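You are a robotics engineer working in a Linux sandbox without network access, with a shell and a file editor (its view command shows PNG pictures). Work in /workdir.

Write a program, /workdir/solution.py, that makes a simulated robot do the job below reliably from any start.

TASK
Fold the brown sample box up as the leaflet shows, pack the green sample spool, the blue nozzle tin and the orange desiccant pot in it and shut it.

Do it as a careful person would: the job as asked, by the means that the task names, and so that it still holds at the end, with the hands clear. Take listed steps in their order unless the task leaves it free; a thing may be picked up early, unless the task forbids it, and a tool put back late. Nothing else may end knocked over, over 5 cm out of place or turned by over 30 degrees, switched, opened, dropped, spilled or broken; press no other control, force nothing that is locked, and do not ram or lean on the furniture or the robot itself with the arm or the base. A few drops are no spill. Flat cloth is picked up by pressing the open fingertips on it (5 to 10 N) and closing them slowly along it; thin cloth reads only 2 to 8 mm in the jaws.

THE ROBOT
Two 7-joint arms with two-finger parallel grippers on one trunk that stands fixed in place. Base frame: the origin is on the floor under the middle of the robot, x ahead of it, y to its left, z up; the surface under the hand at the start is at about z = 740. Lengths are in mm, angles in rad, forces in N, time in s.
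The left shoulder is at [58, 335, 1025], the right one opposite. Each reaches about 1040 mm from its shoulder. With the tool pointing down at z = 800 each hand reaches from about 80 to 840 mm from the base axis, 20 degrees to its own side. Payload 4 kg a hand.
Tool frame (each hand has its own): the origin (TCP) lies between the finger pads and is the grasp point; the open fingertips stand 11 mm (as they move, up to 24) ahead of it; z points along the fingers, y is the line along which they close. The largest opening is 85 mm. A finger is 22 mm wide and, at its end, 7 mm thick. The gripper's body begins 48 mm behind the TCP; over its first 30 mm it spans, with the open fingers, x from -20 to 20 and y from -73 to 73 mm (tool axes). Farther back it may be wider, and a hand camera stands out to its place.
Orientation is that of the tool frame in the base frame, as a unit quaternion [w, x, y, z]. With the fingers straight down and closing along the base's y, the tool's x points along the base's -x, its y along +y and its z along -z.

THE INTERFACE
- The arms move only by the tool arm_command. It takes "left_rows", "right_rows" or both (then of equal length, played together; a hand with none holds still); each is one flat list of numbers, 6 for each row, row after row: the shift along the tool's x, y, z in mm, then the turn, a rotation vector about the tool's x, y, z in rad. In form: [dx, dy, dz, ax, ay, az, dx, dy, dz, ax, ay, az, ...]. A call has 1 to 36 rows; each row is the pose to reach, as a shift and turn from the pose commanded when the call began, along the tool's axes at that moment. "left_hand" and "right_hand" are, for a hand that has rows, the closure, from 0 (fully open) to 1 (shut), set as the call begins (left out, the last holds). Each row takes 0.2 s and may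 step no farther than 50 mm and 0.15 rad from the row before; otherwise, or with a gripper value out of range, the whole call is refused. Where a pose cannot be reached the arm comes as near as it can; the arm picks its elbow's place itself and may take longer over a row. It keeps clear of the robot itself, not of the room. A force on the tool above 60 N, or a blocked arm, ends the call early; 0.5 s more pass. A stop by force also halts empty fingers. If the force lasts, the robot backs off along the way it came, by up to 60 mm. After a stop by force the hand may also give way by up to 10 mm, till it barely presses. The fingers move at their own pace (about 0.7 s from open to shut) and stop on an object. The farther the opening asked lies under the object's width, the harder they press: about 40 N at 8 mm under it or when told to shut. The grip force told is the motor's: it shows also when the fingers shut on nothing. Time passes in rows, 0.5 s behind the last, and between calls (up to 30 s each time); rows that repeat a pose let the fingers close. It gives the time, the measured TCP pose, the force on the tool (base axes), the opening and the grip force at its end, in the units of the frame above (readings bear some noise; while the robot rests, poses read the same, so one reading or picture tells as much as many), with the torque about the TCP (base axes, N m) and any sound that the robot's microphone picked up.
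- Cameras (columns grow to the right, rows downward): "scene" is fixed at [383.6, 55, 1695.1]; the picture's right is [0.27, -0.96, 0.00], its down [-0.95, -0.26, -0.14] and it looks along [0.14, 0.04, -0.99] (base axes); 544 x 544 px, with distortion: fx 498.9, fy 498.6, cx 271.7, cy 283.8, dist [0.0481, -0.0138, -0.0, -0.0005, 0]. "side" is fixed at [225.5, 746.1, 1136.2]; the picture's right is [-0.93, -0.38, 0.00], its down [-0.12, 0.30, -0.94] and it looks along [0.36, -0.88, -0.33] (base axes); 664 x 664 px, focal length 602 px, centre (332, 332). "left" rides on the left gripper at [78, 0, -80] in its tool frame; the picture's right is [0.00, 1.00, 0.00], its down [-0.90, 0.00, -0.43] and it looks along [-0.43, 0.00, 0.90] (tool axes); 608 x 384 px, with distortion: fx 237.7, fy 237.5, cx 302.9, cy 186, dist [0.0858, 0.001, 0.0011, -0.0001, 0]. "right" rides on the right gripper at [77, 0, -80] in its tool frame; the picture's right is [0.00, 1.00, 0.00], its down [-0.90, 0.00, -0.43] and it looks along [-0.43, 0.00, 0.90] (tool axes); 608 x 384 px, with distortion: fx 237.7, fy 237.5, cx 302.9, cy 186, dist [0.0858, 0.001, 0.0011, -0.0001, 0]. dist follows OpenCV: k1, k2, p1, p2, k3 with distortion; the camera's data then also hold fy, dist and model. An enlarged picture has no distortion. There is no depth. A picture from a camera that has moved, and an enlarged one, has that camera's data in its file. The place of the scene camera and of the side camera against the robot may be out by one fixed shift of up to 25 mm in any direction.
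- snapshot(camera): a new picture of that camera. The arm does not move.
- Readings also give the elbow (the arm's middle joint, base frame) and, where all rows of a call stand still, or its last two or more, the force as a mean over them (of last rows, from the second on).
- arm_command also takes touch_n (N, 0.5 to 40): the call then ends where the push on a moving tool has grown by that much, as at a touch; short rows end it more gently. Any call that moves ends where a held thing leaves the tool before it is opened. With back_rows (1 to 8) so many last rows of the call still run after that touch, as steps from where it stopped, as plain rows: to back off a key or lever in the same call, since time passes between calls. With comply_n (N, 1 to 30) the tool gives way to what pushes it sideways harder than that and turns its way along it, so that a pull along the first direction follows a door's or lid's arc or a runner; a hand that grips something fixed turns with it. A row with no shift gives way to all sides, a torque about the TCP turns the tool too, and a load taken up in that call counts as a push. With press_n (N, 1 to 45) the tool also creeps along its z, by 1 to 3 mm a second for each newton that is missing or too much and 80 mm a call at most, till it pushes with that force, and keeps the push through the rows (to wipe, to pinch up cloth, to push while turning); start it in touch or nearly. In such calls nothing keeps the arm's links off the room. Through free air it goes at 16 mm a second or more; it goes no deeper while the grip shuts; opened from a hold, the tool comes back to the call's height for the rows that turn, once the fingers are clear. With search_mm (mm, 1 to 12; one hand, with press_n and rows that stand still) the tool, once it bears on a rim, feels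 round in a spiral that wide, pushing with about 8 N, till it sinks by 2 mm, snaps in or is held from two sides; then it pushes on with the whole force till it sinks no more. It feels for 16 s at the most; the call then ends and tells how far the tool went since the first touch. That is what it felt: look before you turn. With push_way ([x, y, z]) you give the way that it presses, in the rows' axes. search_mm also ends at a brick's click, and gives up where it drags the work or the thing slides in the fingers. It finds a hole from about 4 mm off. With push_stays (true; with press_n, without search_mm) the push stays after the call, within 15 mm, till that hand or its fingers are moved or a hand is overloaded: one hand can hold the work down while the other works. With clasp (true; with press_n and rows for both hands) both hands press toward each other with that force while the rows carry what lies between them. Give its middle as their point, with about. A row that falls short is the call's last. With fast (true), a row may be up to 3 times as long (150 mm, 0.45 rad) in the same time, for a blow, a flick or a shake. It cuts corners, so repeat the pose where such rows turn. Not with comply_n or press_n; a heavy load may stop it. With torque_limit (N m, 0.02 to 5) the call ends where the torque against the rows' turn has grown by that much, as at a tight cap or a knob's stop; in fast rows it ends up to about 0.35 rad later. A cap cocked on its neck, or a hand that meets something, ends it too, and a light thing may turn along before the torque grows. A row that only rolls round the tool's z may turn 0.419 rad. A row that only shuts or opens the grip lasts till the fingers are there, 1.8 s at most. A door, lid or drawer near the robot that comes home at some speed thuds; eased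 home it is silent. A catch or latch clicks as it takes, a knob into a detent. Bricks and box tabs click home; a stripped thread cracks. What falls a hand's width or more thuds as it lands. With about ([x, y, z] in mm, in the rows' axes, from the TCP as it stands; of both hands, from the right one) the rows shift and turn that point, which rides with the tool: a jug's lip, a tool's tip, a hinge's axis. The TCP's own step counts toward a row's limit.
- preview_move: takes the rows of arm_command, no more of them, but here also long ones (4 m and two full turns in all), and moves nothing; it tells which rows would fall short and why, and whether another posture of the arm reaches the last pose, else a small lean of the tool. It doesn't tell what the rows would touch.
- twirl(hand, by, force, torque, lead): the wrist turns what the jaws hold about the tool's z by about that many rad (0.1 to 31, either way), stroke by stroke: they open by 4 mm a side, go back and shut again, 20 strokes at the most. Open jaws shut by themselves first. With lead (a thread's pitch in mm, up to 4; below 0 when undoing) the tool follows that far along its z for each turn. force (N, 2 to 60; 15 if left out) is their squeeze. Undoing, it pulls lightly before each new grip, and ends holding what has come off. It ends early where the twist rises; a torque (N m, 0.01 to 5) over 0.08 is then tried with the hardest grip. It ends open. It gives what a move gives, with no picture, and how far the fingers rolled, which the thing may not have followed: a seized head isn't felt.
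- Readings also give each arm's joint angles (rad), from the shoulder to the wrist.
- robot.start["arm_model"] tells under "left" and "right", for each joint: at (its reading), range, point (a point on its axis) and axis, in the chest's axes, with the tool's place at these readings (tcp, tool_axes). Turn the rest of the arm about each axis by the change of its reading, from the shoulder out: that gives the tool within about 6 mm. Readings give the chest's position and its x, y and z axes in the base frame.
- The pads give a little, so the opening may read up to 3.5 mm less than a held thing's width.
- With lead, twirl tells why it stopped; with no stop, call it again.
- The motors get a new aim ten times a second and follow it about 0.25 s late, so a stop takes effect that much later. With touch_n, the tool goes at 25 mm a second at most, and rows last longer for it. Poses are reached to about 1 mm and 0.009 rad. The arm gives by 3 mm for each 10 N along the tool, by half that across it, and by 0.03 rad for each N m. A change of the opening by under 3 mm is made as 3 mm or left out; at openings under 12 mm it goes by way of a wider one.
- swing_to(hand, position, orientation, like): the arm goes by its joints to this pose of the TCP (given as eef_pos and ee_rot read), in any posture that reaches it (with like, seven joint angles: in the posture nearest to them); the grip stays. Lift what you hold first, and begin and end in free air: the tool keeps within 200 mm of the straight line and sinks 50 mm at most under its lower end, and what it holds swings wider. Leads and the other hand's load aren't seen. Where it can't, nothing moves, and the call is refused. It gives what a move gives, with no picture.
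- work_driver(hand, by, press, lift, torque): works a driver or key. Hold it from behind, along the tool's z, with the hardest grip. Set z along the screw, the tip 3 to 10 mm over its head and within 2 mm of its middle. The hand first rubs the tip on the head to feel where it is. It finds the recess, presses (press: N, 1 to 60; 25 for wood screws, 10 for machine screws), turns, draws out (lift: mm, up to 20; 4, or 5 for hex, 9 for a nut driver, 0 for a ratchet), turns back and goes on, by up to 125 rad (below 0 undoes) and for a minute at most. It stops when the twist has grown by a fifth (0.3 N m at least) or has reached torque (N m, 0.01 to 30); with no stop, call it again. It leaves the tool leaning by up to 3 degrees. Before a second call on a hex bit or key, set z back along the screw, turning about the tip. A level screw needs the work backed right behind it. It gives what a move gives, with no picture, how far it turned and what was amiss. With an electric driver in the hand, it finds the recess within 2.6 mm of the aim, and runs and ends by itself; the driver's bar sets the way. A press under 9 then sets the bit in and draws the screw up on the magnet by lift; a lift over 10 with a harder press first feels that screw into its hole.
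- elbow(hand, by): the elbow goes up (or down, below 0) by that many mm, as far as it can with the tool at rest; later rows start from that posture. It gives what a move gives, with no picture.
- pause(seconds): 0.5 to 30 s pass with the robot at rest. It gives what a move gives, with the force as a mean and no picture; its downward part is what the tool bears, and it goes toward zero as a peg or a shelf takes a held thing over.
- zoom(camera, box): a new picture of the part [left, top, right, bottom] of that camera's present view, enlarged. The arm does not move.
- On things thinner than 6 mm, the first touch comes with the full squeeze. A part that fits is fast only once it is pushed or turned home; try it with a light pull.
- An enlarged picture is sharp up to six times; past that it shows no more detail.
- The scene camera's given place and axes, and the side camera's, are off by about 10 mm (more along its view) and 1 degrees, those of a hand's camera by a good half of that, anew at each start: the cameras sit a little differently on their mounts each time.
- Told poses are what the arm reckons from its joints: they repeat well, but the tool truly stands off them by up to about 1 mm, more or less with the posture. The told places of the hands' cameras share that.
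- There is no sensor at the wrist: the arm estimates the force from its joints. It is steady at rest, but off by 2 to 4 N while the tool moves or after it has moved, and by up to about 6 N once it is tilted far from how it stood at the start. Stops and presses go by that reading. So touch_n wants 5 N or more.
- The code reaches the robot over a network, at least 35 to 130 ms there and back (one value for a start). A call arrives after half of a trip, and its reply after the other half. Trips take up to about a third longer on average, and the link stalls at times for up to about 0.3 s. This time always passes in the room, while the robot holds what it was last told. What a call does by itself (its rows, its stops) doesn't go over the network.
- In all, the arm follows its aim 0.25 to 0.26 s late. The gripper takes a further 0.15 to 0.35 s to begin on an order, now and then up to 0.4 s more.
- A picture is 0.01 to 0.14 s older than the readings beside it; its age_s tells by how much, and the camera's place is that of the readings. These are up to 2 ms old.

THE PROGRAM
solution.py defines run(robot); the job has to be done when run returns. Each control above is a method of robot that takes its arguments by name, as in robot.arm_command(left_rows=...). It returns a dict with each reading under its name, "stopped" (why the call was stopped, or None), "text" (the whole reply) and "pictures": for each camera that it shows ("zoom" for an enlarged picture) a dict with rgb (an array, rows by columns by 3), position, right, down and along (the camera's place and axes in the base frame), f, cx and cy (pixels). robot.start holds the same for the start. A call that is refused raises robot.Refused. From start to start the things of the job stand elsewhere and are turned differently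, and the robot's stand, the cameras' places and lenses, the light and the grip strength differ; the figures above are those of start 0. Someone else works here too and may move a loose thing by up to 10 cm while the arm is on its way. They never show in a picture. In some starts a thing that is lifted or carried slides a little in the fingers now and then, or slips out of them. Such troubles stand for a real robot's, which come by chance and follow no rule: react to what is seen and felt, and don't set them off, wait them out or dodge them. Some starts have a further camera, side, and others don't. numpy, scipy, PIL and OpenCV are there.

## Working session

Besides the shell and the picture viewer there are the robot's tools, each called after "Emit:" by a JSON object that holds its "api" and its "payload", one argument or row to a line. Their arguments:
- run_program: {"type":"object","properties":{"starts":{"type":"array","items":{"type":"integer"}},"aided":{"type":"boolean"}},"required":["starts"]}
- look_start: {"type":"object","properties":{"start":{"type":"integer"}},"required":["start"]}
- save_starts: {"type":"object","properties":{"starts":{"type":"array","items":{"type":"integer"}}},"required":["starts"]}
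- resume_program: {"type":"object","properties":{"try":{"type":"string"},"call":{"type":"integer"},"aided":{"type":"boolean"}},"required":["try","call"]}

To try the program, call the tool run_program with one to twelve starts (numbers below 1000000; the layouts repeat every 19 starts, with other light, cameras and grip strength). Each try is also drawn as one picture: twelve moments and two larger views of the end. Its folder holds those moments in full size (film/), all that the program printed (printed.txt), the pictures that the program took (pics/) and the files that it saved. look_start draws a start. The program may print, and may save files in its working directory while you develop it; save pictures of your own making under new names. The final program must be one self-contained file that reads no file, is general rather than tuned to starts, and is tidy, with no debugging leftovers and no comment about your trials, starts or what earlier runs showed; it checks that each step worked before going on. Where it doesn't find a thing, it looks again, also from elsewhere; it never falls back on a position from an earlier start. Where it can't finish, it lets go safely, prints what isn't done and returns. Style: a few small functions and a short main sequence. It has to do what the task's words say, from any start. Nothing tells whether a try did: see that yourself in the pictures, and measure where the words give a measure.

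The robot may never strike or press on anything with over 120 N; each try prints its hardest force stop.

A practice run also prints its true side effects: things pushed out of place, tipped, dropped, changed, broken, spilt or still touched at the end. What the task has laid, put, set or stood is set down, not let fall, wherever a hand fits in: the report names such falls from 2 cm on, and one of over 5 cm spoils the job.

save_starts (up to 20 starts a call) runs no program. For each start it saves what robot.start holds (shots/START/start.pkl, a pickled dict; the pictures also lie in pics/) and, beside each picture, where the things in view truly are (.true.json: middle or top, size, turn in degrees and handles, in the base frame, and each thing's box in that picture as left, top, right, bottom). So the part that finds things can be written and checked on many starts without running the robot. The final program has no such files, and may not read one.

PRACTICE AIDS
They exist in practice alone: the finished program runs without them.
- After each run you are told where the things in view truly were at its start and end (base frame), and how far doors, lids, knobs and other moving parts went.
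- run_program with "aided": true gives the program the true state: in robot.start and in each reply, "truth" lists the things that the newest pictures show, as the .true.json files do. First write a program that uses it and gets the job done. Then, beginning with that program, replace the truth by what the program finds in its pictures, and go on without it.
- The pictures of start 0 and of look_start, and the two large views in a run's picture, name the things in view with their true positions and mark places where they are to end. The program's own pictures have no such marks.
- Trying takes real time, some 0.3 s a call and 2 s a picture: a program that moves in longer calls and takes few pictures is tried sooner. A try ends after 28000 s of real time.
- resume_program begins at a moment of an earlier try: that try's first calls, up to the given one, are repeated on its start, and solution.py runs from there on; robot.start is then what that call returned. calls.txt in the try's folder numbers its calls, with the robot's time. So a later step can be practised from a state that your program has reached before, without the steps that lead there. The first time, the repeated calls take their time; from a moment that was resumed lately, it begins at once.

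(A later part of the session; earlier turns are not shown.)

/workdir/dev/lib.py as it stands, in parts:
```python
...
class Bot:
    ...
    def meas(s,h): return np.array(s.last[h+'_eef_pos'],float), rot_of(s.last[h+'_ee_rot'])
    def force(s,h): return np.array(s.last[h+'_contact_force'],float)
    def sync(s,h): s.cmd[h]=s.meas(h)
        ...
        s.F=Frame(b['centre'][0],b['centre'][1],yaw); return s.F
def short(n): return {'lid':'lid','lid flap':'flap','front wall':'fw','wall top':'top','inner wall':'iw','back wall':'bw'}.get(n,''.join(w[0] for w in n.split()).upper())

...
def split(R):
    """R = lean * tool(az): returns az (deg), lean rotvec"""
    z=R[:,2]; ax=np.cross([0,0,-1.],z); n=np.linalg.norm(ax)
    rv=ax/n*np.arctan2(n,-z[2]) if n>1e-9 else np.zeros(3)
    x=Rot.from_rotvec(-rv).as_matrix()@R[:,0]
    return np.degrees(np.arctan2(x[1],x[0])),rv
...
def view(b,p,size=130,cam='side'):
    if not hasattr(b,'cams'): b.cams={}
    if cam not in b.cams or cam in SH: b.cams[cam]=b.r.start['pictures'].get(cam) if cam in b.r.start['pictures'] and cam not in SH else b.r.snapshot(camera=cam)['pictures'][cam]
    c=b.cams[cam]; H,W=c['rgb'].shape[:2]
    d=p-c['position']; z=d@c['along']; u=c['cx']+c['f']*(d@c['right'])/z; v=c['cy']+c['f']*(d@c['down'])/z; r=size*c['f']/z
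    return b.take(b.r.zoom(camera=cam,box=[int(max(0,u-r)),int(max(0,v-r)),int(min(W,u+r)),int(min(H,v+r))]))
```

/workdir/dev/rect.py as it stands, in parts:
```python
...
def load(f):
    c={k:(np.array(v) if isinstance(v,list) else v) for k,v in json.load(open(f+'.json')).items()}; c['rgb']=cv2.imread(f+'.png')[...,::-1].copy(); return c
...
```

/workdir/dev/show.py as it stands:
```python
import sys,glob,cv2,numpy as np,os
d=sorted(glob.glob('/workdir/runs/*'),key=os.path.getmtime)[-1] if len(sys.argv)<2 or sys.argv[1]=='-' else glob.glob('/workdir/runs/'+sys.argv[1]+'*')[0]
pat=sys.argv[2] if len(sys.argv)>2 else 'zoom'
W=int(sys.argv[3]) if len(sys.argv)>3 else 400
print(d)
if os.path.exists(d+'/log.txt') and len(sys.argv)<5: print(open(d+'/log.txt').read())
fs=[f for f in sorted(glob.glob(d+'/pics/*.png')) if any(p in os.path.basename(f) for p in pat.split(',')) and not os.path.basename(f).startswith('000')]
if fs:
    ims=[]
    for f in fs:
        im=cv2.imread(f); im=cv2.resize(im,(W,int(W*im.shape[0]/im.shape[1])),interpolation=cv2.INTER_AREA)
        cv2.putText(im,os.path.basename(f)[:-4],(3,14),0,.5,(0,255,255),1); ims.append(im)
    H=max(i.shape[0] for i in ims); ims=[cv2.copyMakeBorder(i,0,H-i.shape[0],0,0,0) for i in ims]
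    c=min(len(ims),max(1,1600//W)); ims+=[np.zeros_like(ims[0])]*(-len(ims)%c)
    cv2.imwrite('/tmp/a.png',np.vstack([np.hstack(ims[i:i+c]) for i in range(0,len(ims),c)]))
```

View /tmp/a.png

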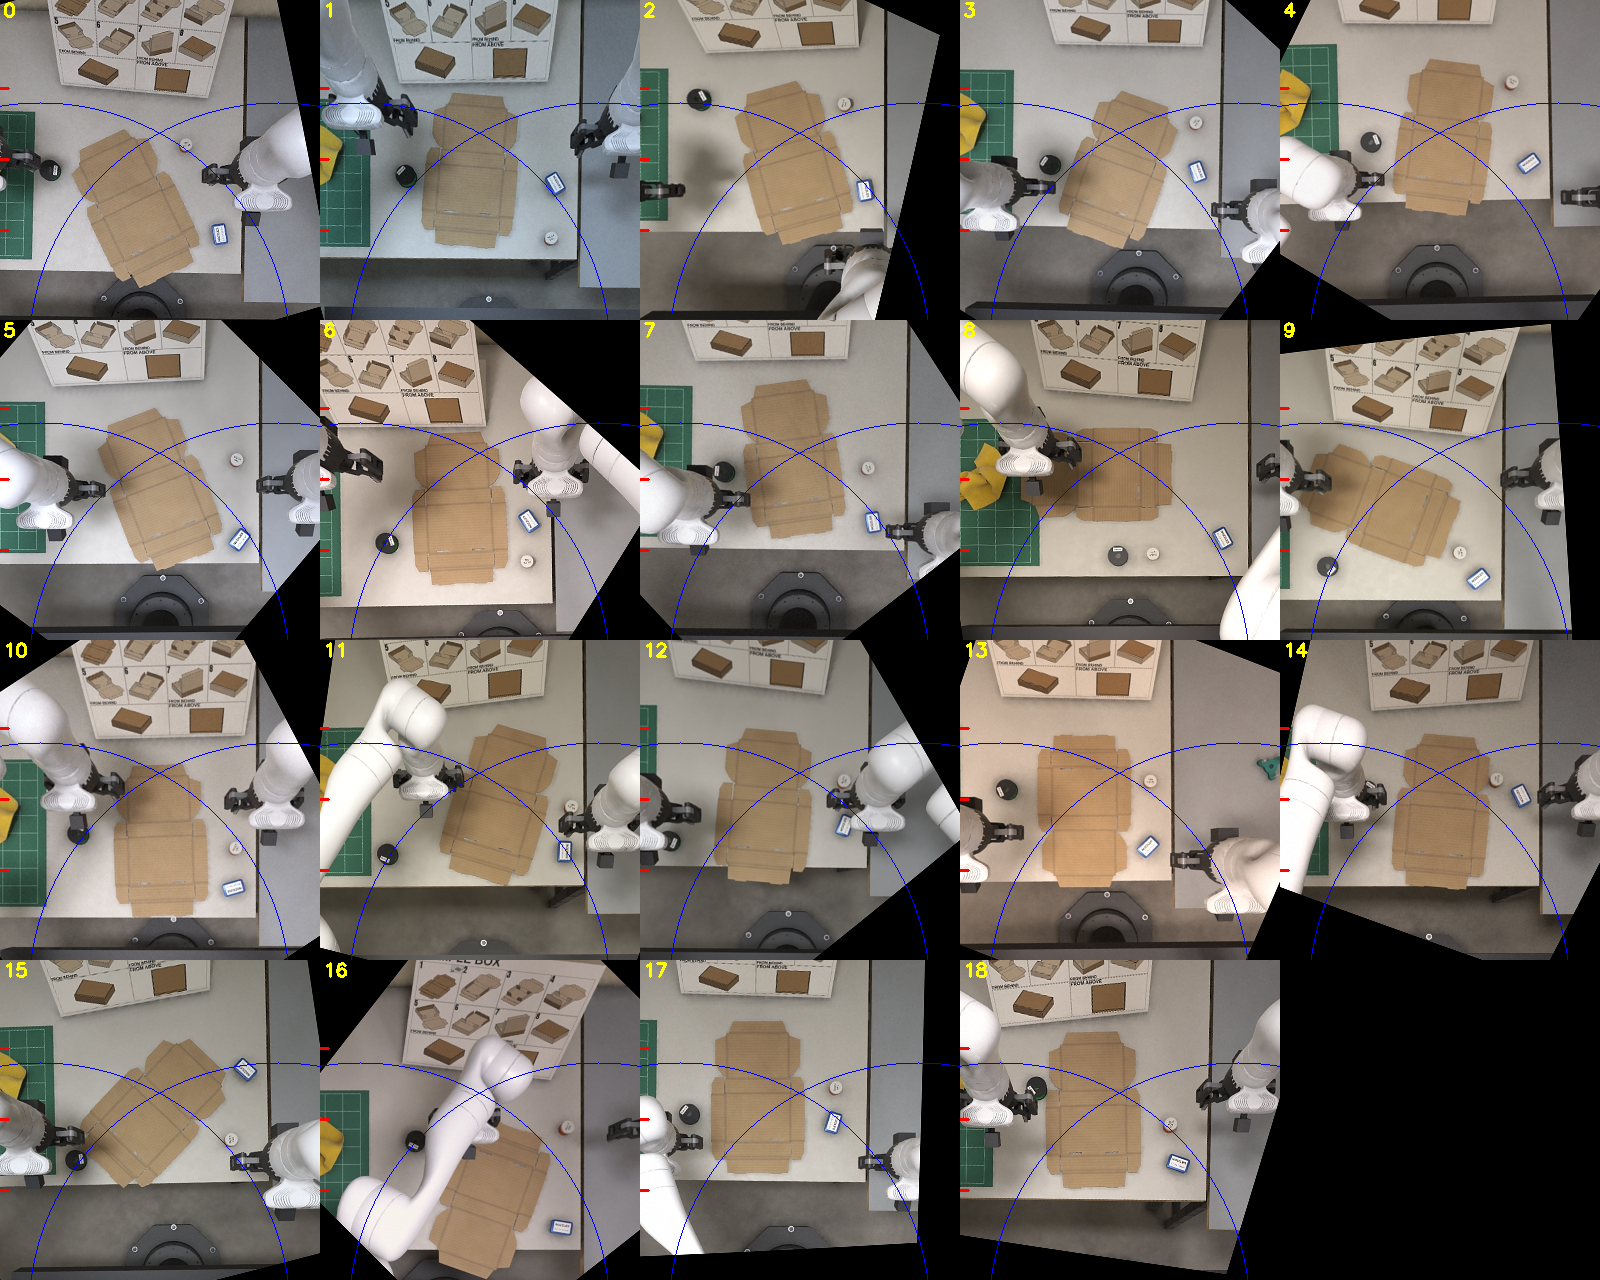

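```bash
cd /workdir
python - <<'E'
import json,glob
seen={}
for i in range(19):
    for f in glob.glob(f'shots/{i}/pics/*.true.json'):
        for t in json.load(open(f))['things']:
            n=t['name']
            if i==8 and ('lid' in n) and 'scene' in f: print(n,t['centre'])
            if not n.startswith(('brown','green sample','blue noz','orange des')): seen.setdefault(n,{})[i]=(t.get('centre') or t.get('top'),t.get('foot_top_z'))
for n,v in seen.items(): print(n,len(v),[(i,[int(x) for x in a[0]],a[1]) for i,a in list(v.items())[:3]])
print([ (i,a[0][:2]) for i,a in seen['yellow cloth'].items()])
E
ls runs/003*/pics runs/005*/pics | head -30
```

```text
brown sample box left lid wing [493.0, 187.0, 743.0]
brown sample box lid [595.0, 184.0, 743.0]
brown sample box lid flap [595.0, 264.0, 744.0]
brown sample box right lid wing [698.0, 187.0, 743.0]
yellow cloth 1 [(0, [562, 529, 758], None)]
[(0, [562.0, 529.0])]
runs/003_start14/pics:
000_left.json
000_left.png
000_right.json
000_right.png
000_scene.json
000_scene.png
000_side.json
000_side.png
001_zoom.json
001_zoom.png
002_zoom.json
002_zoom.png
003_zoom.json
003_zoom.png
004_zoom.json
004_zoom.png
005_zoom.json
005_zoom.png
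006_zoom.json
006_zoom.png
007_zoom.json
007_zoom.png
008_zoom.json
008_zoom.png
009_zoom.json
009_zoom.png
010_zoom.json
010_zoom.png
```

```bash
cd /workdir; python dev/show.py 003 001_zoom,002_zoom,003_zoom 530 x
```

```text
/workdir/runs/003_start14
```

View /tmp/a.png

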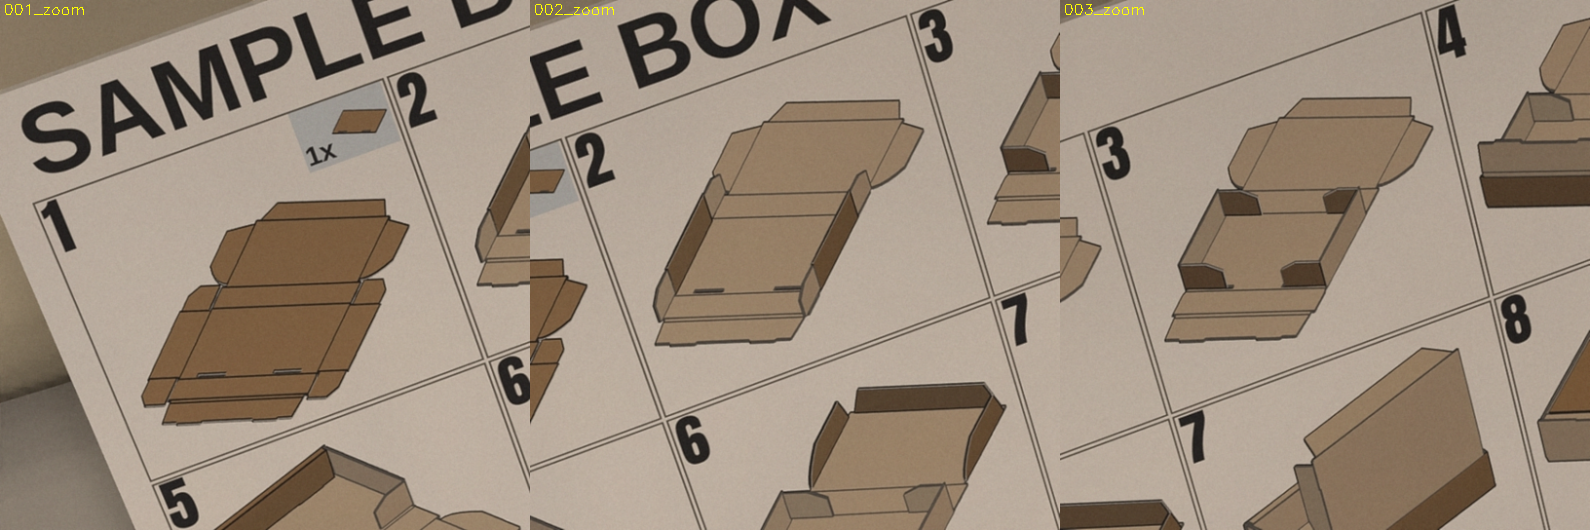

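```bash
mkdir -p /workdir/parts; cd /workdir; cat > parts/a_geom.py <<'E'
"""Folds the sample box, packs it and shuts it.

Lengths are in mm, angles in degrees, and heights count from the table top.  The box
frame has its origin in the middle of the box's floor, x to the right, y toward the lid.
A pose is [x, y, z, heading, lean x, lean y]: the tip of the shut fingers, the side
that the hand's camera is on, and the way that the hand leans over from upright.
"""
import itertools

import cv2
import numpy as np
from scipy.optimize import least_squares
from scipy.spatial.transform import Rotation

HANDS = ('left', 'right')
TABLE = 740.
TIP = 24.           # the shut fingertips stand this far ahead of the TCP
FINGER = 11.        # half the width of a finger


class Trouble(Exception):
    """A step did not go as planned."""


# ---------------------------------------------------------------- geometry

def sin(angle):
    return np.sin(np.radians(angle))


def cos(angle):
    return np.cos(np.radians(angle))


def wrap(angle):
    return (angle + 180) % 360 - 180


def bearing(vector):
    return np.degrees(np.arctan2(vector[..., 1], vector[..., 0]))


def unit(angle):
    return np.array([cos(angle), sin(angle)])


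def spin(points, angle):
    """Points turned about the upright axis."""
    points = np.array(points, float)
    points[..., :2] = points[..., :2] @ np.array([unit(angle), unit(angle + 90)])
    return points


def tool_axes(poses):
    """The tool's axes, as columns, for one pose or many."""
    heading, lean_x, lean_y = np.radians(np.asarray(poses, float)[..., 3:]).T
    zero = 0 * heading
    lean = Rotation.from_rotvec(np.transpose([-lean_y, lean_x, zero]))
    return (lean * Rotation.from_rotvec(np.transpose([zero, zero, heading]))).as_matrix() * [1, -1, -1]


def raised(pose, height):
    return np.r_[pose[:2], max(pose[2], height), pose[3:]]


def refine(path, step=45., turn=8.):
    """The path cut into pieces no longer than step and turn, without its first pose."""
    pieces = []
    for a, b in zip(path[:-1], path[1:]):
        d = b - a
        n = int(max(np.linalg.norm(d[:3]) / step, (abs(d[3]) + np.linalg.norm(d[4:])) / turn)) + 1
        pieces.append(np.linspace(a, b, n + 1)[1:])
    return np.concatenate(pieces)


class Frame:
    """A place and a heading on the table."""

    def __init__(self, x, y, yaw):
        self.origin, self.yaw = np.array([x, y, 0.]), yaw

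    def world(self, points):
        return self.origin + spin(points, self.yaw)

    def local(self, points):
        return spin(np.asarray(points) - self.origin, -self.yaw)

    def part(self, x, y, yaw):
        """The frame that stands at x, y and yaw in this one."""
        return Frame(*self.world([x, y, 0])[:2], self.yaw + yaw)

    def pose(self, point, heading, lean=(0, 0)):
        return np.r_[self.world(point), self.yaw + heading, spin(lean, self.yaw)]
E
cat > parts/b_arms.py <<'E'
# ---------------------------------------------------------------- the arms

SHOULDER = {'left': np.array([58., 335., 285.]), 'right': np.array([58., -335., 285.])}
PARK = {'left': np.array([350., 400., 170.]), 'right': np.array([350., -400., 170.])}
UPPER_ARM, FOREARM, WRIST = 420.8, 314.3, 333.5
TRAVEL = 95.        # the fingertips cross the work at this height
# Balls that cover a hand: place in the tool's axes, from the fingertips, and radius.
HAND = np.array([[0, 0, -12, 14], [0, 0, -32, 17], [0, 24, -52, 18], [0, -24, -52, 18],
                 [0, 46, -76, 21], [0, -46, -76, 21], [0, 0, -80, 30], [-36, 0, -116, 24],
                 [80, 0, -108, 24], [52, 0, -130, 14], [56, 0, -162, 20], [56, 30, -162, 20],
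                 [56, -30, -162, 20]] + [[0, 0, -z, 40] for z in range(115, 270, 30)]
                + [[0, 0, -300, 44], [0, 0, -WRIST, 44]], float)
RADII = np.r_[HAND[:, 3], [44] * 6, 55, 55]


def outreach(hand, poses):
    """From the shoulder to the wrist."""
    return poses[..., :3] - WRIST * tool_axes(poses)[..., 2] - SHOULDER[hand]


def twist(hand, poses):
    """How far the wrist is turned from the middle of its range."""
    return poses[..., 3] - bearing(outreach(hand, poses))


def unwound(hand, path):
    """The path, with the whole turns that keep the wrist nearest to the middle of its range."""
    path = np.array(path, float)
    path[..., 3] -= 360 * np.round(np.mean(twist(hand, path)) / 360)
    return path


def arm_balls(hand, poses):
    """The middles of the balls that cover the hand and its arm, at each pose."""
    out = outreach(hand, poses)
    span = np.linalg.norm(out, axis=1, keepdims=True)
    along = out / span
    side = np.cross([0, 0, 1], along)
    side /= np.linalg.norm(side, axis=1, keepdims=True)
    foot = np.minimum((UPPER_ARM ** 2 - FOREARM ** 2 + span ** 2) / (2 * span), UPPER_ARM)
    swivel = -0.17 * twist(hand, poses)[:, None]
    elbow = along * foot + np.sqrt(UPPER_ARM ** 2 - foot ** 2) * (
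        cos(swivel) * np.cross(along, side) + sin(swivel) * side)
    arm = [out + (elbow - out) * t for t in np.arange(1, 8) / 7] + [elbow * 0.75]
    fingers = poses[:, None, :3] + np.einsum('nij,mj->nmi', tool_axes(poses), HAND[:, :3])
    return np.concatenate([fingers, SHOULDER[hand] + np.stack(arm, 1)], 1)


def gap(balls, others, radii):
    """The least room between an arm's balls and other balls."""
    a, b = balls.reshape(-1, 3), others.reshape(-1, 3)
    squares = (a * a).sum(1)[:, None] + (b * b).sum(1) - 2 * a @ b.T
    return (np.sqrt(abs(squares)) - np.resize(RADII, len(a))[:, None] - np.resize(radii, len(b))).min()


def parked(hand, pose):
    """The pose at the side from which the hand comes to this one, and to which it returns."""
    return np.r_[PARK[hand], bearing(PARK[hand] - SHOULDER[hand]) + 0.85 * twist(hand, pose), 0, 0]


def way_in(hand, pose, height=TRAVEL):
    return [raised(parked(hand, pose), height), raised(pose, height), pose]


class Arms:
    """Moves the hands through poses and keeps the latest readings."""

    def __init__(self, robot):
        self.robot, self.reading, self.heard, self.aim = robot, robot.start, [], {}
        for hand, sense in zip(HANDS, (-1, 1)):
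            wrist = np.degrees(self.reading[hand + '_joint angles'][6])
            self.aim[hand] = np.array([0, 0, 0, sense * wrist, 0, 0])
            self.aim[hand] = self.pose(hand)

    def pose(self, hand):
        """Where the hand is measured to be."""
        axes = Rotation.from_quat(np.roll(self.reading[hand + '_ee_rot'], -1)).as_matrix()
        tip = self.reading[hand + '_eef_pos'] + TIP * axes[:, 2] - [0, 0, TABLE]
        lean = np.degrees(np.arccos(np.clip(-axes[2, 2], -1, 1))) * unit(bearing(-axes[:, 2]))
        upright = tool_axes([0, 0, 0, 0, *lean]).T @ axes[:, 0]
        near = self.aim[hand][3]
        return np.r_[tip, near + wrap(-bearing(upright) - near), lean]

    def give(self, hand):
        """How far the hand is pushed off its aim: a measure of the force on it."""
        return (self.pose(hand) - self.aim[hand])[:3]

    def opening(self, hand):
        return self.reading[hand + '_gripper_width']

    def rows(self, hand, poses):
        start, axes = tool_axes(self.aim[hand]), tool_axes(poses)
        shift = poses[:, :3] - TIP * axes[..., 2] - (self.aim[hand][:3] - TIP * start[:, 2])
        return np.c_[shift @ start, Rotation.from_matrix(start.T @ axes).as_rotvec()].ravel().tolist()

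    def move(self, paths, openings=None, step=45., **options):
        """Runs each hand through its poses, all in the same calls."""
        paths = {h: refine(np.vstack([self.aim[h], p]), step) for h, p in paths.items()}
        count = max(map(len, paths.values()))
        paths = {h: np.vstack([p] + [p[-1]] * (count - len(p))) for h, p in paths.items()}
        grips = {h + '_hand': 1 - mm / 85 for h, mm in (openings or {}).items()}
        while count:
            turned = np.max([abs(p[:, 3:] - self.aim[h][3:]).sum(1) for h, p in paths.items()], 0)
            n = min(36, count, *np.flatnonzero(turned > 165))
            rows = {h + '_rows': self.rows(h, p[:n]) for h, p in paths.items()}
            self.reading = self.robot.arm_command(**rows, **grips, **options)
            self.aim.update({h: p[n - 1] for h, p in paths.items()})
            if self.reading['stopped'] or 'short by' in self.reading['text']:
                self.aim.update({h: self.pose(h) for h in paths})
                raise Trouble(self.reading['stopped'] or 'a pose is out of reach')
            paths, count = {h: p[n:] for h, p in paths.items()}, count - n

    def grip(self, hand, opening):
        self.move({hand: [self.aim[hand]] * 2}, {hand: opening})

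    def wait(self, seconds):
        self.reading = self.robot.pause(seconds=seconds)

    def park(self, *hands, height=TRAVEL):
        """Lifts the hands and takes them to the sides, one after the other."""
        for hand in hands:
            if np.linalg.norm(self.aim[hand][:2] - PARK[hand][:2]) > 5:
                self.move({hand: way_in(hand, self.aim[hand], height)[1::-1]})

    def enter(self, hand, pose, opening=0., height=TRAVEL):
        """Brings a parked hand to above the pose."""
        self.move({hand: way_in(hand, pose, height)[:2]}, {hand: opening})


def strain(hand, path, obstacles):
    """How awkward the path is for this arm; infinite where it can't be done."""
    span = np.linalg.norm(outreach(hand, path), axis=1)
    room = gap(arm_balls(hand, path), obstacles[:, :3], obstacles[:, 3])
    if span.max() > 715 or span.min() < 280 or room < 0 or path[:, 0].min() < 200:
        return np.inf
    return (max(0, span.max() - 660) ** 2 / 150 + max(0, 12 - room) + np.linalg.norm(path[:, 4:], axis=1).max() / 3
            + (abs(twist(hand, path)).max() / 120) ** 4 + span.max() / 200)


def ranked(options, obstacles, hands=HANDS, height=TRAVEL):
    """Rates (cost, choice, path) for each hand: (cost, hand, choice, path, balls), the easiest first."""
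    rated = []
    for (cost, choice, path), hand in itertools.product(options, hands):
        path = unwound(hand, path)
        cost += strain(hand, path, obstacles)
        if np.isfinite(cost):
            sweep = np.vstack([refine(np.array(way_in(hand, path[0], height)), 45, 30), path])
            rated.append((cost, hand, choice, path, arm_balls(hand, sweep)))
    return sorted(rated, key=lambda option: option[0])


def best_pair(workers, holders, mismatch=lambda work, hold: 0.):
    """The working and the holding hand that go best together, or None."""
    best, pair = np.inf, None
    for work in workers:
        for hold in holders:
            if work[0] + hold[0] >= best:
                break
            cost = work[0] + hold[0] + mismatch(work[2], hold[2])
            if hold[1] != work[1] and cost < best:
                room = gap(work[4], hold[4][-1], RADII)
                cost += max(0, 35 - room) ** 2 / 40 if room > 6 else np.inf
                if cost < best:
                    best, pair = cost, (work, hold)
    return pair
E
cat > dev/load.py <<'E'
import glob
for _f in sorted(glob.glob('/workdir/parts/*.py')): exec(compile(open(_f).read(),_f,'exec'))
np.set_printoptions(precision=1,suppress=True,linewidth=200)
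E
python - <<'E'
import sys; sys.path.insert(0,'dev')
from load import *
for raz in (-90,0):
  for laz in (-180,-90,0,60):
    out=[]
    R=arm_balls('right',np.array([[480,-40,120,raz,0,0.]]))
    for d in (90,135,180,45):
      for dz in (0,50):
        for r in np.arange(200,40,-5):
            L=arm_balls('left',np.array([[480+r*cos(d),-40+r*sin(d),120+dz,laz,0,0.]]))
            if gap(L,R,RADII)<6: break
        out.append(f'{d}/{dz}:{r}')
    print(raz,laz,*out)
E
```

```text
-90 -180 90/0:110 90/50:130 135/0:110 135/50:105 180/0:170 180/50:200 45/0:125 45/50:120
-90 -90 90/0:165 90/50:145 135/0:120 135/50:120 180/0:170 180/50:200 45/0:120 45/50:120
-90 0 90/0:110 90/50:130 135/0:125 135/50:120 180/0:170 180/50:200 45/0:110 45/50:90
-90 60 90/0:115 90/50:95 135/0:100 135/50:115 180/0:170 180/50:200 45/0:100 45/50:100
0 -180 90/0:135 90/50:110 135/0:90 135/50:105 180/0:135 180/50:170 45/0:145 45/50:130
0 -90 90/0:165 90/50:145 135/0:125 135/50:120 180/0:135 180/50:170 45/0:165 45/50:145
0 0 90/0:135 90/50:110 135/0:120 135/50:120 180/0:165 180/50:170 45/0:120 45/50:130
0 60 90/0:100 90/50:95 135/0:120 135/50:105 180/0:135 180/50:170 45/0:120 45/50:140
```

```bash
cd /workdir; cat > dev/exp.py <<'E'
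from load import *
import pickle
_log=None
def log(*a):
    global _log
    if _log is None: _log=open('log.txt','a')
    print(*a,file=_log,flush=True)
def short(n): return {'lid':'lid','lid flap':'flap','front wall':'fw','wall top':'top','inner wall':'iw','back wall':'bw'}.get(n,''.join(w[0] for w in n.split()).upper())
TRUE={}
def take(rep):
    new={t['name'].replace('brown sample box ',''):t for t in rep.get('truth',[]) or []}
    TRUE.update(new); return new
def truth(robot,tag='',cam='scene'):
    new=take(robot.snapshot(camera=cam)); b=TRUE['brown sample box']
    log(tag,'BOX',b['centre'],b['yaw'],b['tilt'],' '.join(f"{short(n)}={t['now']:.0f}" for n,t in sorted(new.items()) if abs(t.get('now',0))>0.5))
    return Frame(b['centre'][0],b['centre'][1],b['yaw'])
def resume(robot):
    robot.start=dict(robot.pause(seconds=0.5)); return Arms(robot)
def say(A,F,*hs,tag=''):
    for h in hs: log(f"  {tag} t{A.reading['clock']:.0f} {h[0]} tip",F.local(A.pose(h)[:3]),'give',spin(A.give(h),-F.yaw),'F',spin(A.reading[h+'_contact_force'],-F.yaw),'w',A.opening(h))
_cams={}
def view(robot,p,size=130,cam='side'):
    if cam not in _cams or cam in HANDS: _cams[cam]=robot.snapshot(camera=cam)['pictures'][cam]
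    c=_cams[cam]; H,W=c['rgb'].shape[:2]
    d=p+[0,0,740]-c['position']; z=d@c['along']; u=c['cx']+c['f']*(d@c['right'])/z; v=c['cy']+c['f']*(d@c['down'])/z; r=size*c['f']/z
    return take(robot.zoom(camera=cam,box=[int(max(0,u-r)),int(max(0,v-r)),int(min(W,u+r)),int(min(H,v+r))]))
E
cat > solution.py <<'E'
import sys; sys.path.insert(0,'/workdir/dev')
from exp import *
def run(robot):
    A=Arms(robot); log(A.aim); A.move({'left':[np.r_[A.aim['left'][:2],200,A.aim['left'][3:]]]}); A.park('right','left',height=200); log(A.aim,A.pose('left'),A.pose('right')); D=[]
    h='left'
    for i,(x,y) in enumerate(((330,190),(400,165),(520,165),(620,165),(690,165),(735,165))):
        p=np.array([x,y,0,0,0,0.]); d=bearing(outreach(h,p))
        if i==0: A.enter(h,p)
        A.move({h:[raised(p,40),raised(p,3)]}); A.wait(.5); g0=A.give(h); f0=np.array(A.reading[h+'_contact_force'])
        for o in ((-2,0,-5),(-6,0,-13),(-2,0,-13),(-11,0,-13),(-6,5,-13),(-6,-5,-13),(-10,0,-18)):
            A.move({h:[p+np.r_[spin(o,d),0,0,0]]*2})
            F=spin(A.reading[h+'_contact_force']-f0,-d); g=spin(A.give(h)-g0,-d)
            log(x,o,'give',g,'F',F,'lean',spin(A.pose(h)[4:],-d)); D.append((np.linalg.norm(outreach(h,p)),g,F))
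        A.move({h:[p,raised(p,40)]})
    pickle.dump(D,open('D.pkl','wb'))
E
```

```text
(no output)
```

Emit:
{"api": "run_program", "payload": {
  "starts": [10],
  "aided": true
}}

```text
start 10: the program ran to its end; ended at 79 s after 64 calls; force stops 0; side effects: none; picture: runs/022_start10/film.png
truly, at the start (base frame, mm): brown sample box middle [417.0, 4.0, 741.0], turned -88.0 degrees; green sample spool middle [490.0, 235.0, 752.0], turned 70.0 degrees; brown sample box inside top [419.0, 4.0, 743.0], turned -88.0 degrees; blue nozzle tin middle [339.0, -200.0, 750.0], turned 106.0 degrees; orange desiccant pot middle [449.0, -205.0, 754.0], turned -25.0 degrees; brown sample box left back ear middle [502.0, 119.0, 741.0], turned to 0.0 degrees (shut 90.0, open 0.0); brown sample box left lid wing middle [590.0, 112.0, 741.0], turned to 0.0 degrees (shut 90.0, open 0.0); brown sample box left side middle [413.0, 116.0, 741.0], turned to 0.0 degrees (shut 90.0, open 0.0); brown sample box right back ear middle [510.0, -105.0, 741.0], turned to 0.0 degrees (shut 90.0, open 0.0); brown sample box back wall middle [507.0, 7.0, 741.0], turned to -0.0 degrees (shut 90.0, open 0.0); brown sample box lid middle [591.0, 10.0, 741.0], turned to -0.0 degrees (shut 90.0, open 0.0); brown sample box right side middle [421.0, -108.0, 741.0], turned to 0.0 degrees (shut 90.0, open 0.0); brown sample box right lid wing middle [597.0, -92.0, 741.0], turned to 0.0 degrees (shut 90.0, open 0.0); brown sample box lid flap middle [671.0, 13.0, 741.0], turned to 0.0 degrees (shut 90.0, open 0.0); brown sample box right front ear middle [329.0, -111.0, 741.0], turned to -0.0 degrees (shut 90.0, open 0.0); brown sample box left front ear middle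 [322.0, 113.0, 741.0], turned to -0.0 degrees (shut 90.0, open 0.0)
truly, at the end (base frame, mm): brown sample box middle [417.0, 4.0, 741.0], turned -88.0 degrees; green sample spool middle [490.0, 235.0, 752.0], turned 70.0 degrees; brown sample box inside top [419.0, 4.0, 743.0], turned -88.0 degrees; blue nozzle tin middle [339.0, -200.0, 750.0], turned 106.0 degrees; orange desiccant pot middle [449.0, -205.0, 754.0], turned -25.0 degrees; brown sample box left lid wing middle [590.0, 112.0, 741.0], turned to 0.0 degrees (shut 90.0, open 0.0); brown sample box lid flap middle [671.0, 13.0, 741.0], turned to 0.0 degrees (shut 90.0, open 0.0); box leaflet middle [861.0, -20.0, 873.0], turned -89.0 degrees; brown sample box lid middle [591.0, 10.0, 741.0], turned to -0.0 degrees (shut 90.0, open 0.0); brown sample box left back ear middle [502.0, 119.0, 741.0], turned to 0.0 degrees (shut 90.0, open 0.0); brown sample box back wall middle [507.0, 7.0, 741.0], turned to -0.0 degrees (shut 90.0, open 0.0); brown sample box right lid wing middle [597.0, -92.0, 741.0], turned to 0.0 degrees (shut 90.0, open 0.0); brown sample box left side middle [413.0, 116.0, 741.0], turned to 0.0 degrees (shut 90.0, open 0.0); planet carrier middle [569.0, -546.0, 758.0], turned -81.0 degrees; brown sample box right back ear middle [510.0, -105.0, 741.0], turned to 0.0 degrees (shut 90.0, open 0.0); brown sample box right front ear middle [329.0, -111.0, 741.0], turned to -0.0 degrees (shut 90.0, open 0.0)
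truly, parts that move: brown sample box left back ear turns from 90 (shut) to 0 (open) degrees: 0 at the start, 0 to 0 on the way, 0 at the end; brown sample box left lid wing turns from 90 (shut) to 0 (open) degrees: 0 at the start, 0 to 0 on the way, 0 at the end; brown sample box left side turns from 90 (shut) to 0 (open) degrees: 0 at the start, 0 to 0 on the way, 0 at the end; brown sample box right back ear turns from 90 (shut) to 0 (open) degrees: 0 at the start, 0 to 0 on the way, 0 at the end; brown sample box back wall turns from 90 (shut) to 0 (open) degrees: -0 at the start, -0 to -0 on the way, -0 at the end; brown sample box lid turns from 90 (shut) to 0 (open) degrees: -0 at the start, -0 to -0 on the way, -0 at the end; brown sample box right side turns from 90 (shut) to 0 (open) degrees: 0 at the start, 0 to 0 on the way, 0 at the end; brown sample box right lid wing turns from 90 (shut) to 0 (open) degrees: 0 at the start, 0 to 0 on the way, 0 at the end
```

```bash
cd /workdir; cat runs/022*/log.txt
```

```text
{'left': array([ 528. ,  128.5,  217.1, -180. ,   -0. ,   -0. ]), 'right': array([ 497.9, -218. ,  218.3,  180. ,   -0. ,   -0. ])}
{'left': array([ 350. ,  400. ,  200. , -120.3,    0. ,    0. ]), 'right': array([ 350. , -400. ,  200. ,  127.8,    0. ,    0. ])} [ 350.9  399.7  200.  -120.2   -0.3   -0. ] [ 349.9 -400.   199.9  127.8   -0.3    0.2]
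330 (-2, 0, -5) give [ 1.3 -0.1  4.1] F [-0.7 -0.2 11.8] lean [-0.1 -0.1]
330 (-6, 0, -13) give [ 5.3 -0.1 12.1] F [ 2.   1.5 30.5] lean [-0.4  0. ]
330 (-2, 0, -13) give [ 1.3 -0.1 12. ] F [-3.   0.8 31.9] lean [-0.1 -0.1]
330 (-11, 0, -13) give [10.3 -0.2 12.2] F [ 6.9  1.5 28.5] lean [-1.1  0.1]
330 (-6, 5, -13) give [ 5.3 -5.2 12. ] F [  1.3 -10.2  29.2] lean [-0.6  0.6]
330 (-6, -5, -13) give [ 5.3  4.8 12.1] F [ 2.1 12.  30.6] lean [-0.3 -0.4]
330 (-10, 0, -18) give [ 9.3 -0.1 17.1] F [ 5.   3.  42.3] lean [-0.9  0. ]
400 (-2, 0, -5) give [ 1.7 -0.8  4.4] F [-0.  -1.7  9. ] lean [-0.2  0.1]
400 (-6, 0, -13) give [ 5.7 -0.8 12.4] F [ 1.3 -1.6 27.5] lean [-0.6  0.2]
400 (-2, 0, -13) give [ 1.7 -0.8 12.3] F [-4.  -2.2 29.6] lean [-0.2  0.2]
400 (-11, 0, -13) give [10.7 -0.7 12.5] F [ 7.7 -0.1 25.8] lean [-1.2  0.2]
400 (-6, 5, -13) give [ 5.6 -5.8 12.3] F [ 2.8 -8.7 27. ] lean [-0.6  0.7]
400 (-6, -5, -13) give [ 5.6  4.3 12.4] F [ 1.   9.  28.4] lean [-0.4 -0.3]
400 (-10, 0, -18) give [ 9.6 -0.8 17.4] F [ 3.8 -0.1 38.6] lean [-0.9  0.2]
520 (-2, 0, -5) give [2.  0.4 4.6] F [-0.5 -0.8  6.8] lean [-0.1  0.1]
520 (-6, 0, -13) give [ 6.   0.4 12.6] F [ 2.  -0.3 20.9] lean [-0.7  0.1]
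520 (-2, 0, -13) give [ 2.   0.4 12.5] F [-5.2 -1.  22.7] lean [-0.1  0.1]
520 (-11, 0, -13) give [11.   0.3 12.7] F [ 7.3 -0.1 17.6] lean [-1.2  0. ]
520 (-6, 5, -13) give [ 5.9 -4.7 12.6] F [ 1.3 -6.8 19.6] lean [-0.6  0.5]
520 (-6, -5, -13) give [ 5.9  5.4 12.6] F [ 1.1  5.4 20.6] lean [-0.5 -0.3]
520 (-10, 0, -18) give [ 9.9  0.4 17.7] F [ 3.8  0.6 27. ] lean [-1.2  0. ]
620 (-2, 0, -5) give [ 2.5 -0.3  5. ] F [2.  0.5 7.7] lean [-0.3  0. ]
620 (-6, 0, -13) give [ 6.5 -0.4 13. ] F [ 1.3  0.6 19.4] lean [-0.5  0.1]
620 (-2, 0, -13) give [ 2.5 -0.4 12.9] F [-4.2  0.5 21.9] lean [-0.1 -0. ]
620 (-11, 0, -13) give [11.3 -0.2 13. ] F [ 8.9  1.3 17.2] lean [-1.3 -0. ]
620 (-6, 5, -13) give [ 6.3 -5.3 12.9] F [ 0.8 -4.9 19.1] lean [-0.6  0.4]
620 (-6, -5, -13) give [ 6.2  4.8 12.9] F [ 0.6  4.7 19.5] lean [-0.5 -0.3]
620 (-10, 0, -18) give [10.2 -0.2 18. ] F [ 4.5  1.5 24.7] lean [-1.2 -0. ]
690 (-2, 0, -5) give [ 0.7 -0.7  4.3] F [-1.2 -0.   6.4] lean [-0.1 -0. ]
690 (-6, 0, -13) give [ 4.6 -0.8 12.4] F [-0.6 -0.3 15.9] lean [-0.5  0.1]
690 (-2, 0, -13) give [ 0.7 -0.7 12.3] F [-6.9 -0.7 18.8] lean [-0.1  0.1]
690 (-11, 0, -13) give [ 8.7 -0.4 12.7] F [ 8.  -0.1 13.6] lean [-1.2  0. ]
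690 (-6, 5, -13) give [ 3.7 -5.4 12.5] F [-0.1 -4.5 16.5] lean [-0.5  0.5]
690 (-6, -5, -13) give [ 3.6  4.8 12.6] F [-0.4  3.7 17.1] lean [-0.4 -0.3]
690 (-10, 0, -18) give [ 7.6 -0.4 17.6] F [ 3.9 -0.8 20.9] lean [-1.1  0.1]
735 (-2, 0, -5) give [ 1.1 -0.9  3.3] F [-0.5 -0.6  3.9] lean [-0.1 -0. ]
735 (-6, 0, -13) give [ 5.  -0.9 11.4] F [ 2.7 -0.6 11.4] lean [-0.8  0.2]
735 (-2, 0, -13) give [ 1.1 -0.9 11.3] F [-5.9 -0.4 14.9] lean [-0.1  0.1]
735 (-11, 0, -13) give [ 7.5 -0.6 11.6] F [ 7.4 -1.2 11.4] lean [-1.1  0.1]
735 (-6, 5, -13) give [ 2.4 -5.6 11.4] F [-0.4 -4.9 13.9] lean [-0.3  0.4]
735 (-6, -5, -13) give [ 2.4  4.5 11.4] F [-1.7  5.5 13.8] lean [-0.2 -0.4]
735 (-10, 0, -18) give [ 6.4 -0.6 16.5] F [ 3.8  0.  17.9] lean [-0.9  0.1]
```

```bash
cd /workdir
python - <<'E'
import re
s=open('/workdir/parts/b_arms.py').read()
s=s.replace('''def parked(hand, pose):''','''def compliance(hand, pose):
    """The matrix that tells by how many mm the fingertips give for each newton."""
    out = outreach(hand, pose)
    span = np.linalg.norm(out)
    give = span / 850 * np.outer([0.39, 0, 1], [0.39, 0, 1]) + np.diag([0.74, span / 620, 0])
    return spin(spin(give, bearing(out)).T, bearing(out))


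def pressing(hand, pose, force):
    """The aim that makes fingertips at this pose push with this force."""
    return pose + np.r_[compliance(hand, pose) @ force, 0, 0, 0]


def parked(hand, pose):''')
open('/workdir/parts/b_arms.py','w').write(s)
E
cat > parts/d_steps.py <<'E'
# ---------------------------------------------------------------- folding

HOLD = 30.          # N with which one hand holds the card down
PINCH = 11.         # N with which the other bears on an edge, so that friction lifts it


class Finger:
    """Poses for the shut fingers at a crease whose frame has x pointing out along the flat panel."""

    def __init__(self, hand, crease, spot, heading, lean):
        self.hand, self.crease, self.spot, self.heading, self.lean = hand, crease, spot, heading, lean

    def at(self, out, up, force=(0, 0)):
        """The fingers' inner lower edge is at out, up, and pushes with force."""
        axes = tool_axes([0, 0, 0, self.heading, *self.lean])
        tip = [out, self.spot, up + 7 * abs(axes[2, 1])] + FINGER * axes[:, 0] * np.sign(axes[0, 0])
        pose = self.crease.pose(tip, self.heading, self.lean)
        if self.hand is None:
            return pose
        return pressing(self.hand, unwound(self.hand, pose), spin([force[0], 0, force[1]], self.crease.yaw))


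def chain_end(lengths, bends, short=0.):
    """Where the outer face of a chain of bent panels ends, less short."""
    slopes = np.cumsum(bends)
    lengths = np.r_[lengths[:-1], lengths[-1] - short]
    return np.array([lengths @ cos(slopes) + 1.5 * sin(slopes[-1]),
                     lengths @ sin(slopes) + 1.5 - 1.5 * cos(slopes[-1])])


def push(slope, along, across):
    """A force toward the crease along a panel at this slope, and across it the way it folds."""
    return across * unit(slope + 90) - along * unit(slope)


class Fold:
    """One hand holds the card down while the other folds a panel about its crease."""

    def __init__(self, arms, crease, plan):
        (_, hand, choice, _, _), (_, self.holder, _, path, _) = plan
        self.arms, self.finger, self.hand, self.spot = arms, Finger(hand, crease, *choice), hand, path[0]

    def holding(self, against=0.):
        return pressing(self.holder, self.spot, spin([against, 0, -HOLD], self.finger.crease.yaw))

    def stroke(self, points):
        """Runs the finger through (place, force), and the holder answers each push."""
        for hand_path, hold_path in [([self.finger.at(*p, f) for p, f in points], [self.holding(-f[0]) for _, f in points])]:
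            self.arms.move({self.hand: hand_path, self.holder: hold_path})

    def begin(self, length):
        start = self.finger.at(length + 7, 0)
        self.arms.enter(self.holder, self.spot)
        self.arms.move({self.holder: [raised(self.spot, 12), self.spot, self.holding()]})
        self.arms.enter(self.hand, start)
        self.arms.move({self.hand: [raised(start, 12), self.finger.at(length + 7, 0, (0, -2))]})

    def feel_edge(self, length):
        """Bears on the flat panel's edge and sets the crease by where that is."""
        for _ in range(3):
            self.stroke([((length, 0), (-PINCH, -2))] * 2)
            felt = self.finger.crease.local(self.arms.pose(self.hand)[:3])[0]
            miss = felt - self.finger.crease.local(self.finger.at(length, 0)[:3])[0]
            self.finger.crease = self.finger.crease.part(miss, 0, 0)
            if abs(miss) < 2:
                return
        raise Trouble('no edge where the panel should end')

    def lift(self, lengths, shares, slope):
        """Lifts the edge by friction up to this slope, which leaves it standing off the table."""
        self.feel_edge(sum(lengths))
        points = [(chain_end(lengths, np.multiply(shares, s)), push(s, PINCH, min(s / 6 - 2, 3)))
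                  for s in np.arange(0, slope + 1, 7.5)]
        self.stroke(points)
        self.arms.wait(2)
        out, up = points[-1][0]
        far = sum(lengths) + 6
        self.stroke([((out + 10, up + 2), (0, 0)), ((far, up * 0.7), (0, 0)), ((far, 1), (0, 0))])

    def bend(self, lengths, shapes, grip):
        """Pushes the panel through these shapes, with the fingers reaching grip past its edge."""
        points = []
        for bends in shapes:
            slope = sum(bends)
            place = chain_end(lengths, bends) - [0, grip] if slope < 90 else chain_end(lengths, bends, grip)
            points.append((np.maximum(place, [-np.inf, 1]), push(slope, 4 * max(0, cos(slope)), 4)))
        self.stroke(points)
        return points


def finger_options(crease, spots, reach):
    """Ways to stand at a crease; reach lists the places that the finger has to get to."""
    for spot, heading, inward, aside in itertools.product(spots, (0, 180), (0, -8), (0, -12, 12, -22, 22)):
        finger = Finger(None, crease, spot, heading, (inward, aside))
        yield abs(spot - spots[0]) / 25 - inward / 2, (spot, heading, (inward, aside)), [finger.at(*p) for p in reach]


def holder_options(box, spots):
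    """Ways to press on the card; the hand leans only along its narrow side."""
    for spot, heading, lean in itertools.product(spots, range(0, 360, 45), (0, -10, 10, -20, 20)):
        point = [*spot, 2.5 + FINGER * abs(sin(lean))]
        yield 0., box.world(point), [box.pose(point, heading, lean * unit(heading))]


def plan_fold(box, crease, spots, reach, holds, obstacles):
    workers = ranked(finger_options(crease, spots, reach), obstacles)
    holders = ranked(holder_options(box, holds), obstacles)
    return best_pair(workers, holders, lambda work, hold: abs(crease.local(hold)[1] - work[0]) / 12)
E
cat > solution.py <<'E'
import sys; sys.path.insert(0,'/workdir/dev')
from exp import *
import time
def run(robot):
    A=resume(robot); A.park('left','right'); F=truth(robot)
    obs=np.array([[490,235,12,30],[339,-200,10,35],[449,-205,14,20.]])
    C=F.part(0,-69,-90); t=time.time()
    plan=plan_fold(F,C,(0,-12,12),[(93,0),(40,60),(-30,44),(-28,28)],[(x,y) for x in (-55,-25,0,25,55) for y in (30,45)],obs)
    log(time.time()-t,[(p[:3],p[3][0]) for p in plan])
    f=Fold(A,C,plan); f.begin(86); truth(robot,'held')
    Ls=[41.1,6.8,38.1]
    st=f.stroke
    def stroke(p):
        for i in range(0,len(p),4):
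            st(p[i:i+4]); say(A,F,f.hand); truth(robot)
    f.stroke=stroke
    f.lift(Ls,(0,.5,.5),75); view(robot,F.world([0,-110,30]),90)
    for seg in ([(0,10),(0,15),(8,17),(16,19),(24,21),(32,24),(40,28),(50,32)],[(60,35),(70,38),(80,41),(90,45)],[(90,52),(90,60)]):
        pts=f.bend(Ls,[(a,b,b) for a,b in seg],14); view(robot,F.world([0,-70,40]),90)
    A.wait(6); truth(robot,'held')
    f.stroke([(chain_end(Ls,(a,b,b),14),(0,0)) for a,b in [(90,45),(75,40),(60,35),(50,30)]]+[((30,100),(0,0))])
    view(robot,F.world([0,-70,40]),90)
E
```

```text
(no output)
```

Emit:
{"api": "resume_program", "payload": {
  "try": "012_start10",
  "call": 57,
  "aided": true
}}

```text
start 10: the program ran to its end; ended at 165 s after 41 calls; force stops 0; side effects: kit box is still touched; picture: runs/023_start10/film.png
truly, at the start (base frame, mm): brown sample box middle [417.0, 4.0, 741.0], turned -88.0 degrees; green sample spool middle [490.0, 235.0, 752.0], turned 70.0 degrees; brown sample box inside top [419.0, 4.0, 743.0], turned -88.0 degrees; blue nozzle tin middle [339.0, -200.0, 750.0], turned 106.0 degrees; orange desiccant pot middle [449.0, -205.0, 754.0], turned -25.0 degrees; brown sample box left back ear middle [502.0, 119.0, 741.0], turned to 0.0 degrees (shut 90.0, open 0.0); brown sample box left lid wing middle [590.0, 112.0, 741.0], turned to 0.0 degrees (shut 90.0, open 0.0); brown sample box left side middle [413.0, 116.0, 741.0], turned to 0.0 degrees (shut 90.0, open 0.0); brown sample box right back ear middle [510.0, -105.0, 741.0], turned to 0.0 degrees (shut 90.0, open 0.0); brown sample box back wall middle [507.0, 7.0, 741.0], turned to -0.0 degrees (shut 90.0, open 0.0); brown sample box lid middle [591.0, 10.0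, 741.0], turned to -0.0 degrees (shut 90.0, open 0.0); brown sample box right side middle [421.0, -108.0, 741.0], turned to 0.0 degrees (shut 90.0, open 0.0); brown sample box right lid wing middle [597.0, -92.0, 741.0], turned to 0.0 degrees (shut 90.0, open 0.0); brown sample box lid flap middle [671.0, 13.0, 741.0], turned to 0.0 degrees (shut 90.0, open 0.0); brown sample box right front ear middle [329.0, -111.0, 741.0], turned to -0.0 degrees (shut 90.0, open 0.0); brown sample box left front ear middle [322.0, 113.0, 741.0], turned to -0.0 degrees (shut 90.0, open 0.0)
truly, at the end (base frame, mm): brown sample box middle [420.0, 4.0, 741.0], turned -87.0 degrees; green sample spool middle [490.0, 235.0, 752.0], turned 70.0 degrees; brown sample box inside top [422.0, 4.0, 743.0], turned -87.0 degrees; blue nozzle tin middle [339.0, -200.0, 750.0], turned 106.0 degrees; orange desiccant pot middle [449.0, -205.0, 754.0], turned -25.0 degrees; brown sample box left back ear middle [485.0, 80.0, 766.0], turned to 84.9 degrees (shut 90.0, open 0.0); brown sample box left side middle [416.0, 100.0, 762.0], turned to 79.2 degrees (shut 90.0, open 0.0); brown sample box inner wall middle [323.0, 0.0, 794.0], turned to 5.4 degrees (shut 90.0, open 0.0); brown sample box back wall middle [510.0, 8.0, 741.0], turned to 0.3 degrees (shut 90.0, open 0.0); brown sample box wall top middle [320.0, 0.0, 771.0], turned to 55.5 degrees (shut 90.0, open 0.0); brown sample box front wall middle [335.0, 0.0, 755.0], turned to 38.9 degrees (shut 90.0, open 0.0); brown sample box left front ear middle [349.0, 71.0, 766.0], turned to 84.1 degrees (shut 90.0, open 0.0); brown sample box right front ear middle [355.0, -69.0, 766.0], turned to 84.1 degrees (shut 90.0, open 0.0); brown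 sample box right back ear middle [491.0, -65.0, 766.0], turned to 84.8 degrees (shut 90.0, open 0.0); brown sample box left lid wing middle [592.0, 115.0, 742.0], turned to 0.0 degrees (shut 90.0, open 0.0); brown sample box lid middle [594.0, 12.0, 742.0], turned to -0.2 degrees (shut 90.0, open 0.0)
truly, parts that move: brown sample box left back ear turns from 90 (shut) to 0 (open) degrees: 0 at the start, 0 to 84.9 on the way, 84.9 at the end; brown sample box left lid wing turns from 90 (shut) to 0 (open) degrees: 0 at the start, 0 to 0 on the way, 0 at the end; brown sample box left side turns from 90 (shut) to 0 (open) degrees: 0 at the start, 0 to 90.2 on the way, 79.2 at the end; brown sample box right back ear turns from 90 (shut) to 0 (open) degrees: 0 at the start, 0 to 84.9 on the way, 84.8 at the end; brown sample box back wall turns from 90 (shut) to 0 (open) degrees: -0 at the start, -0 to 0.3 on the way, 0.3 at the end; brown sample box lid turns from 90 (shut) to 0 (open) degrees: -0 at the start, -0.2 to -0 on the way, -0.2 at the end; brown sample box right side turns from 90 (shut) to 0 (open) degrees: 0 at the start, 0 to 90.2 on the way, 90.2 at the end; brown sample box right lid wing turns from 90 (shut) to 0 (open) degrees: 0 at the start, 0 to 0 on the way, 0 at the end
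```

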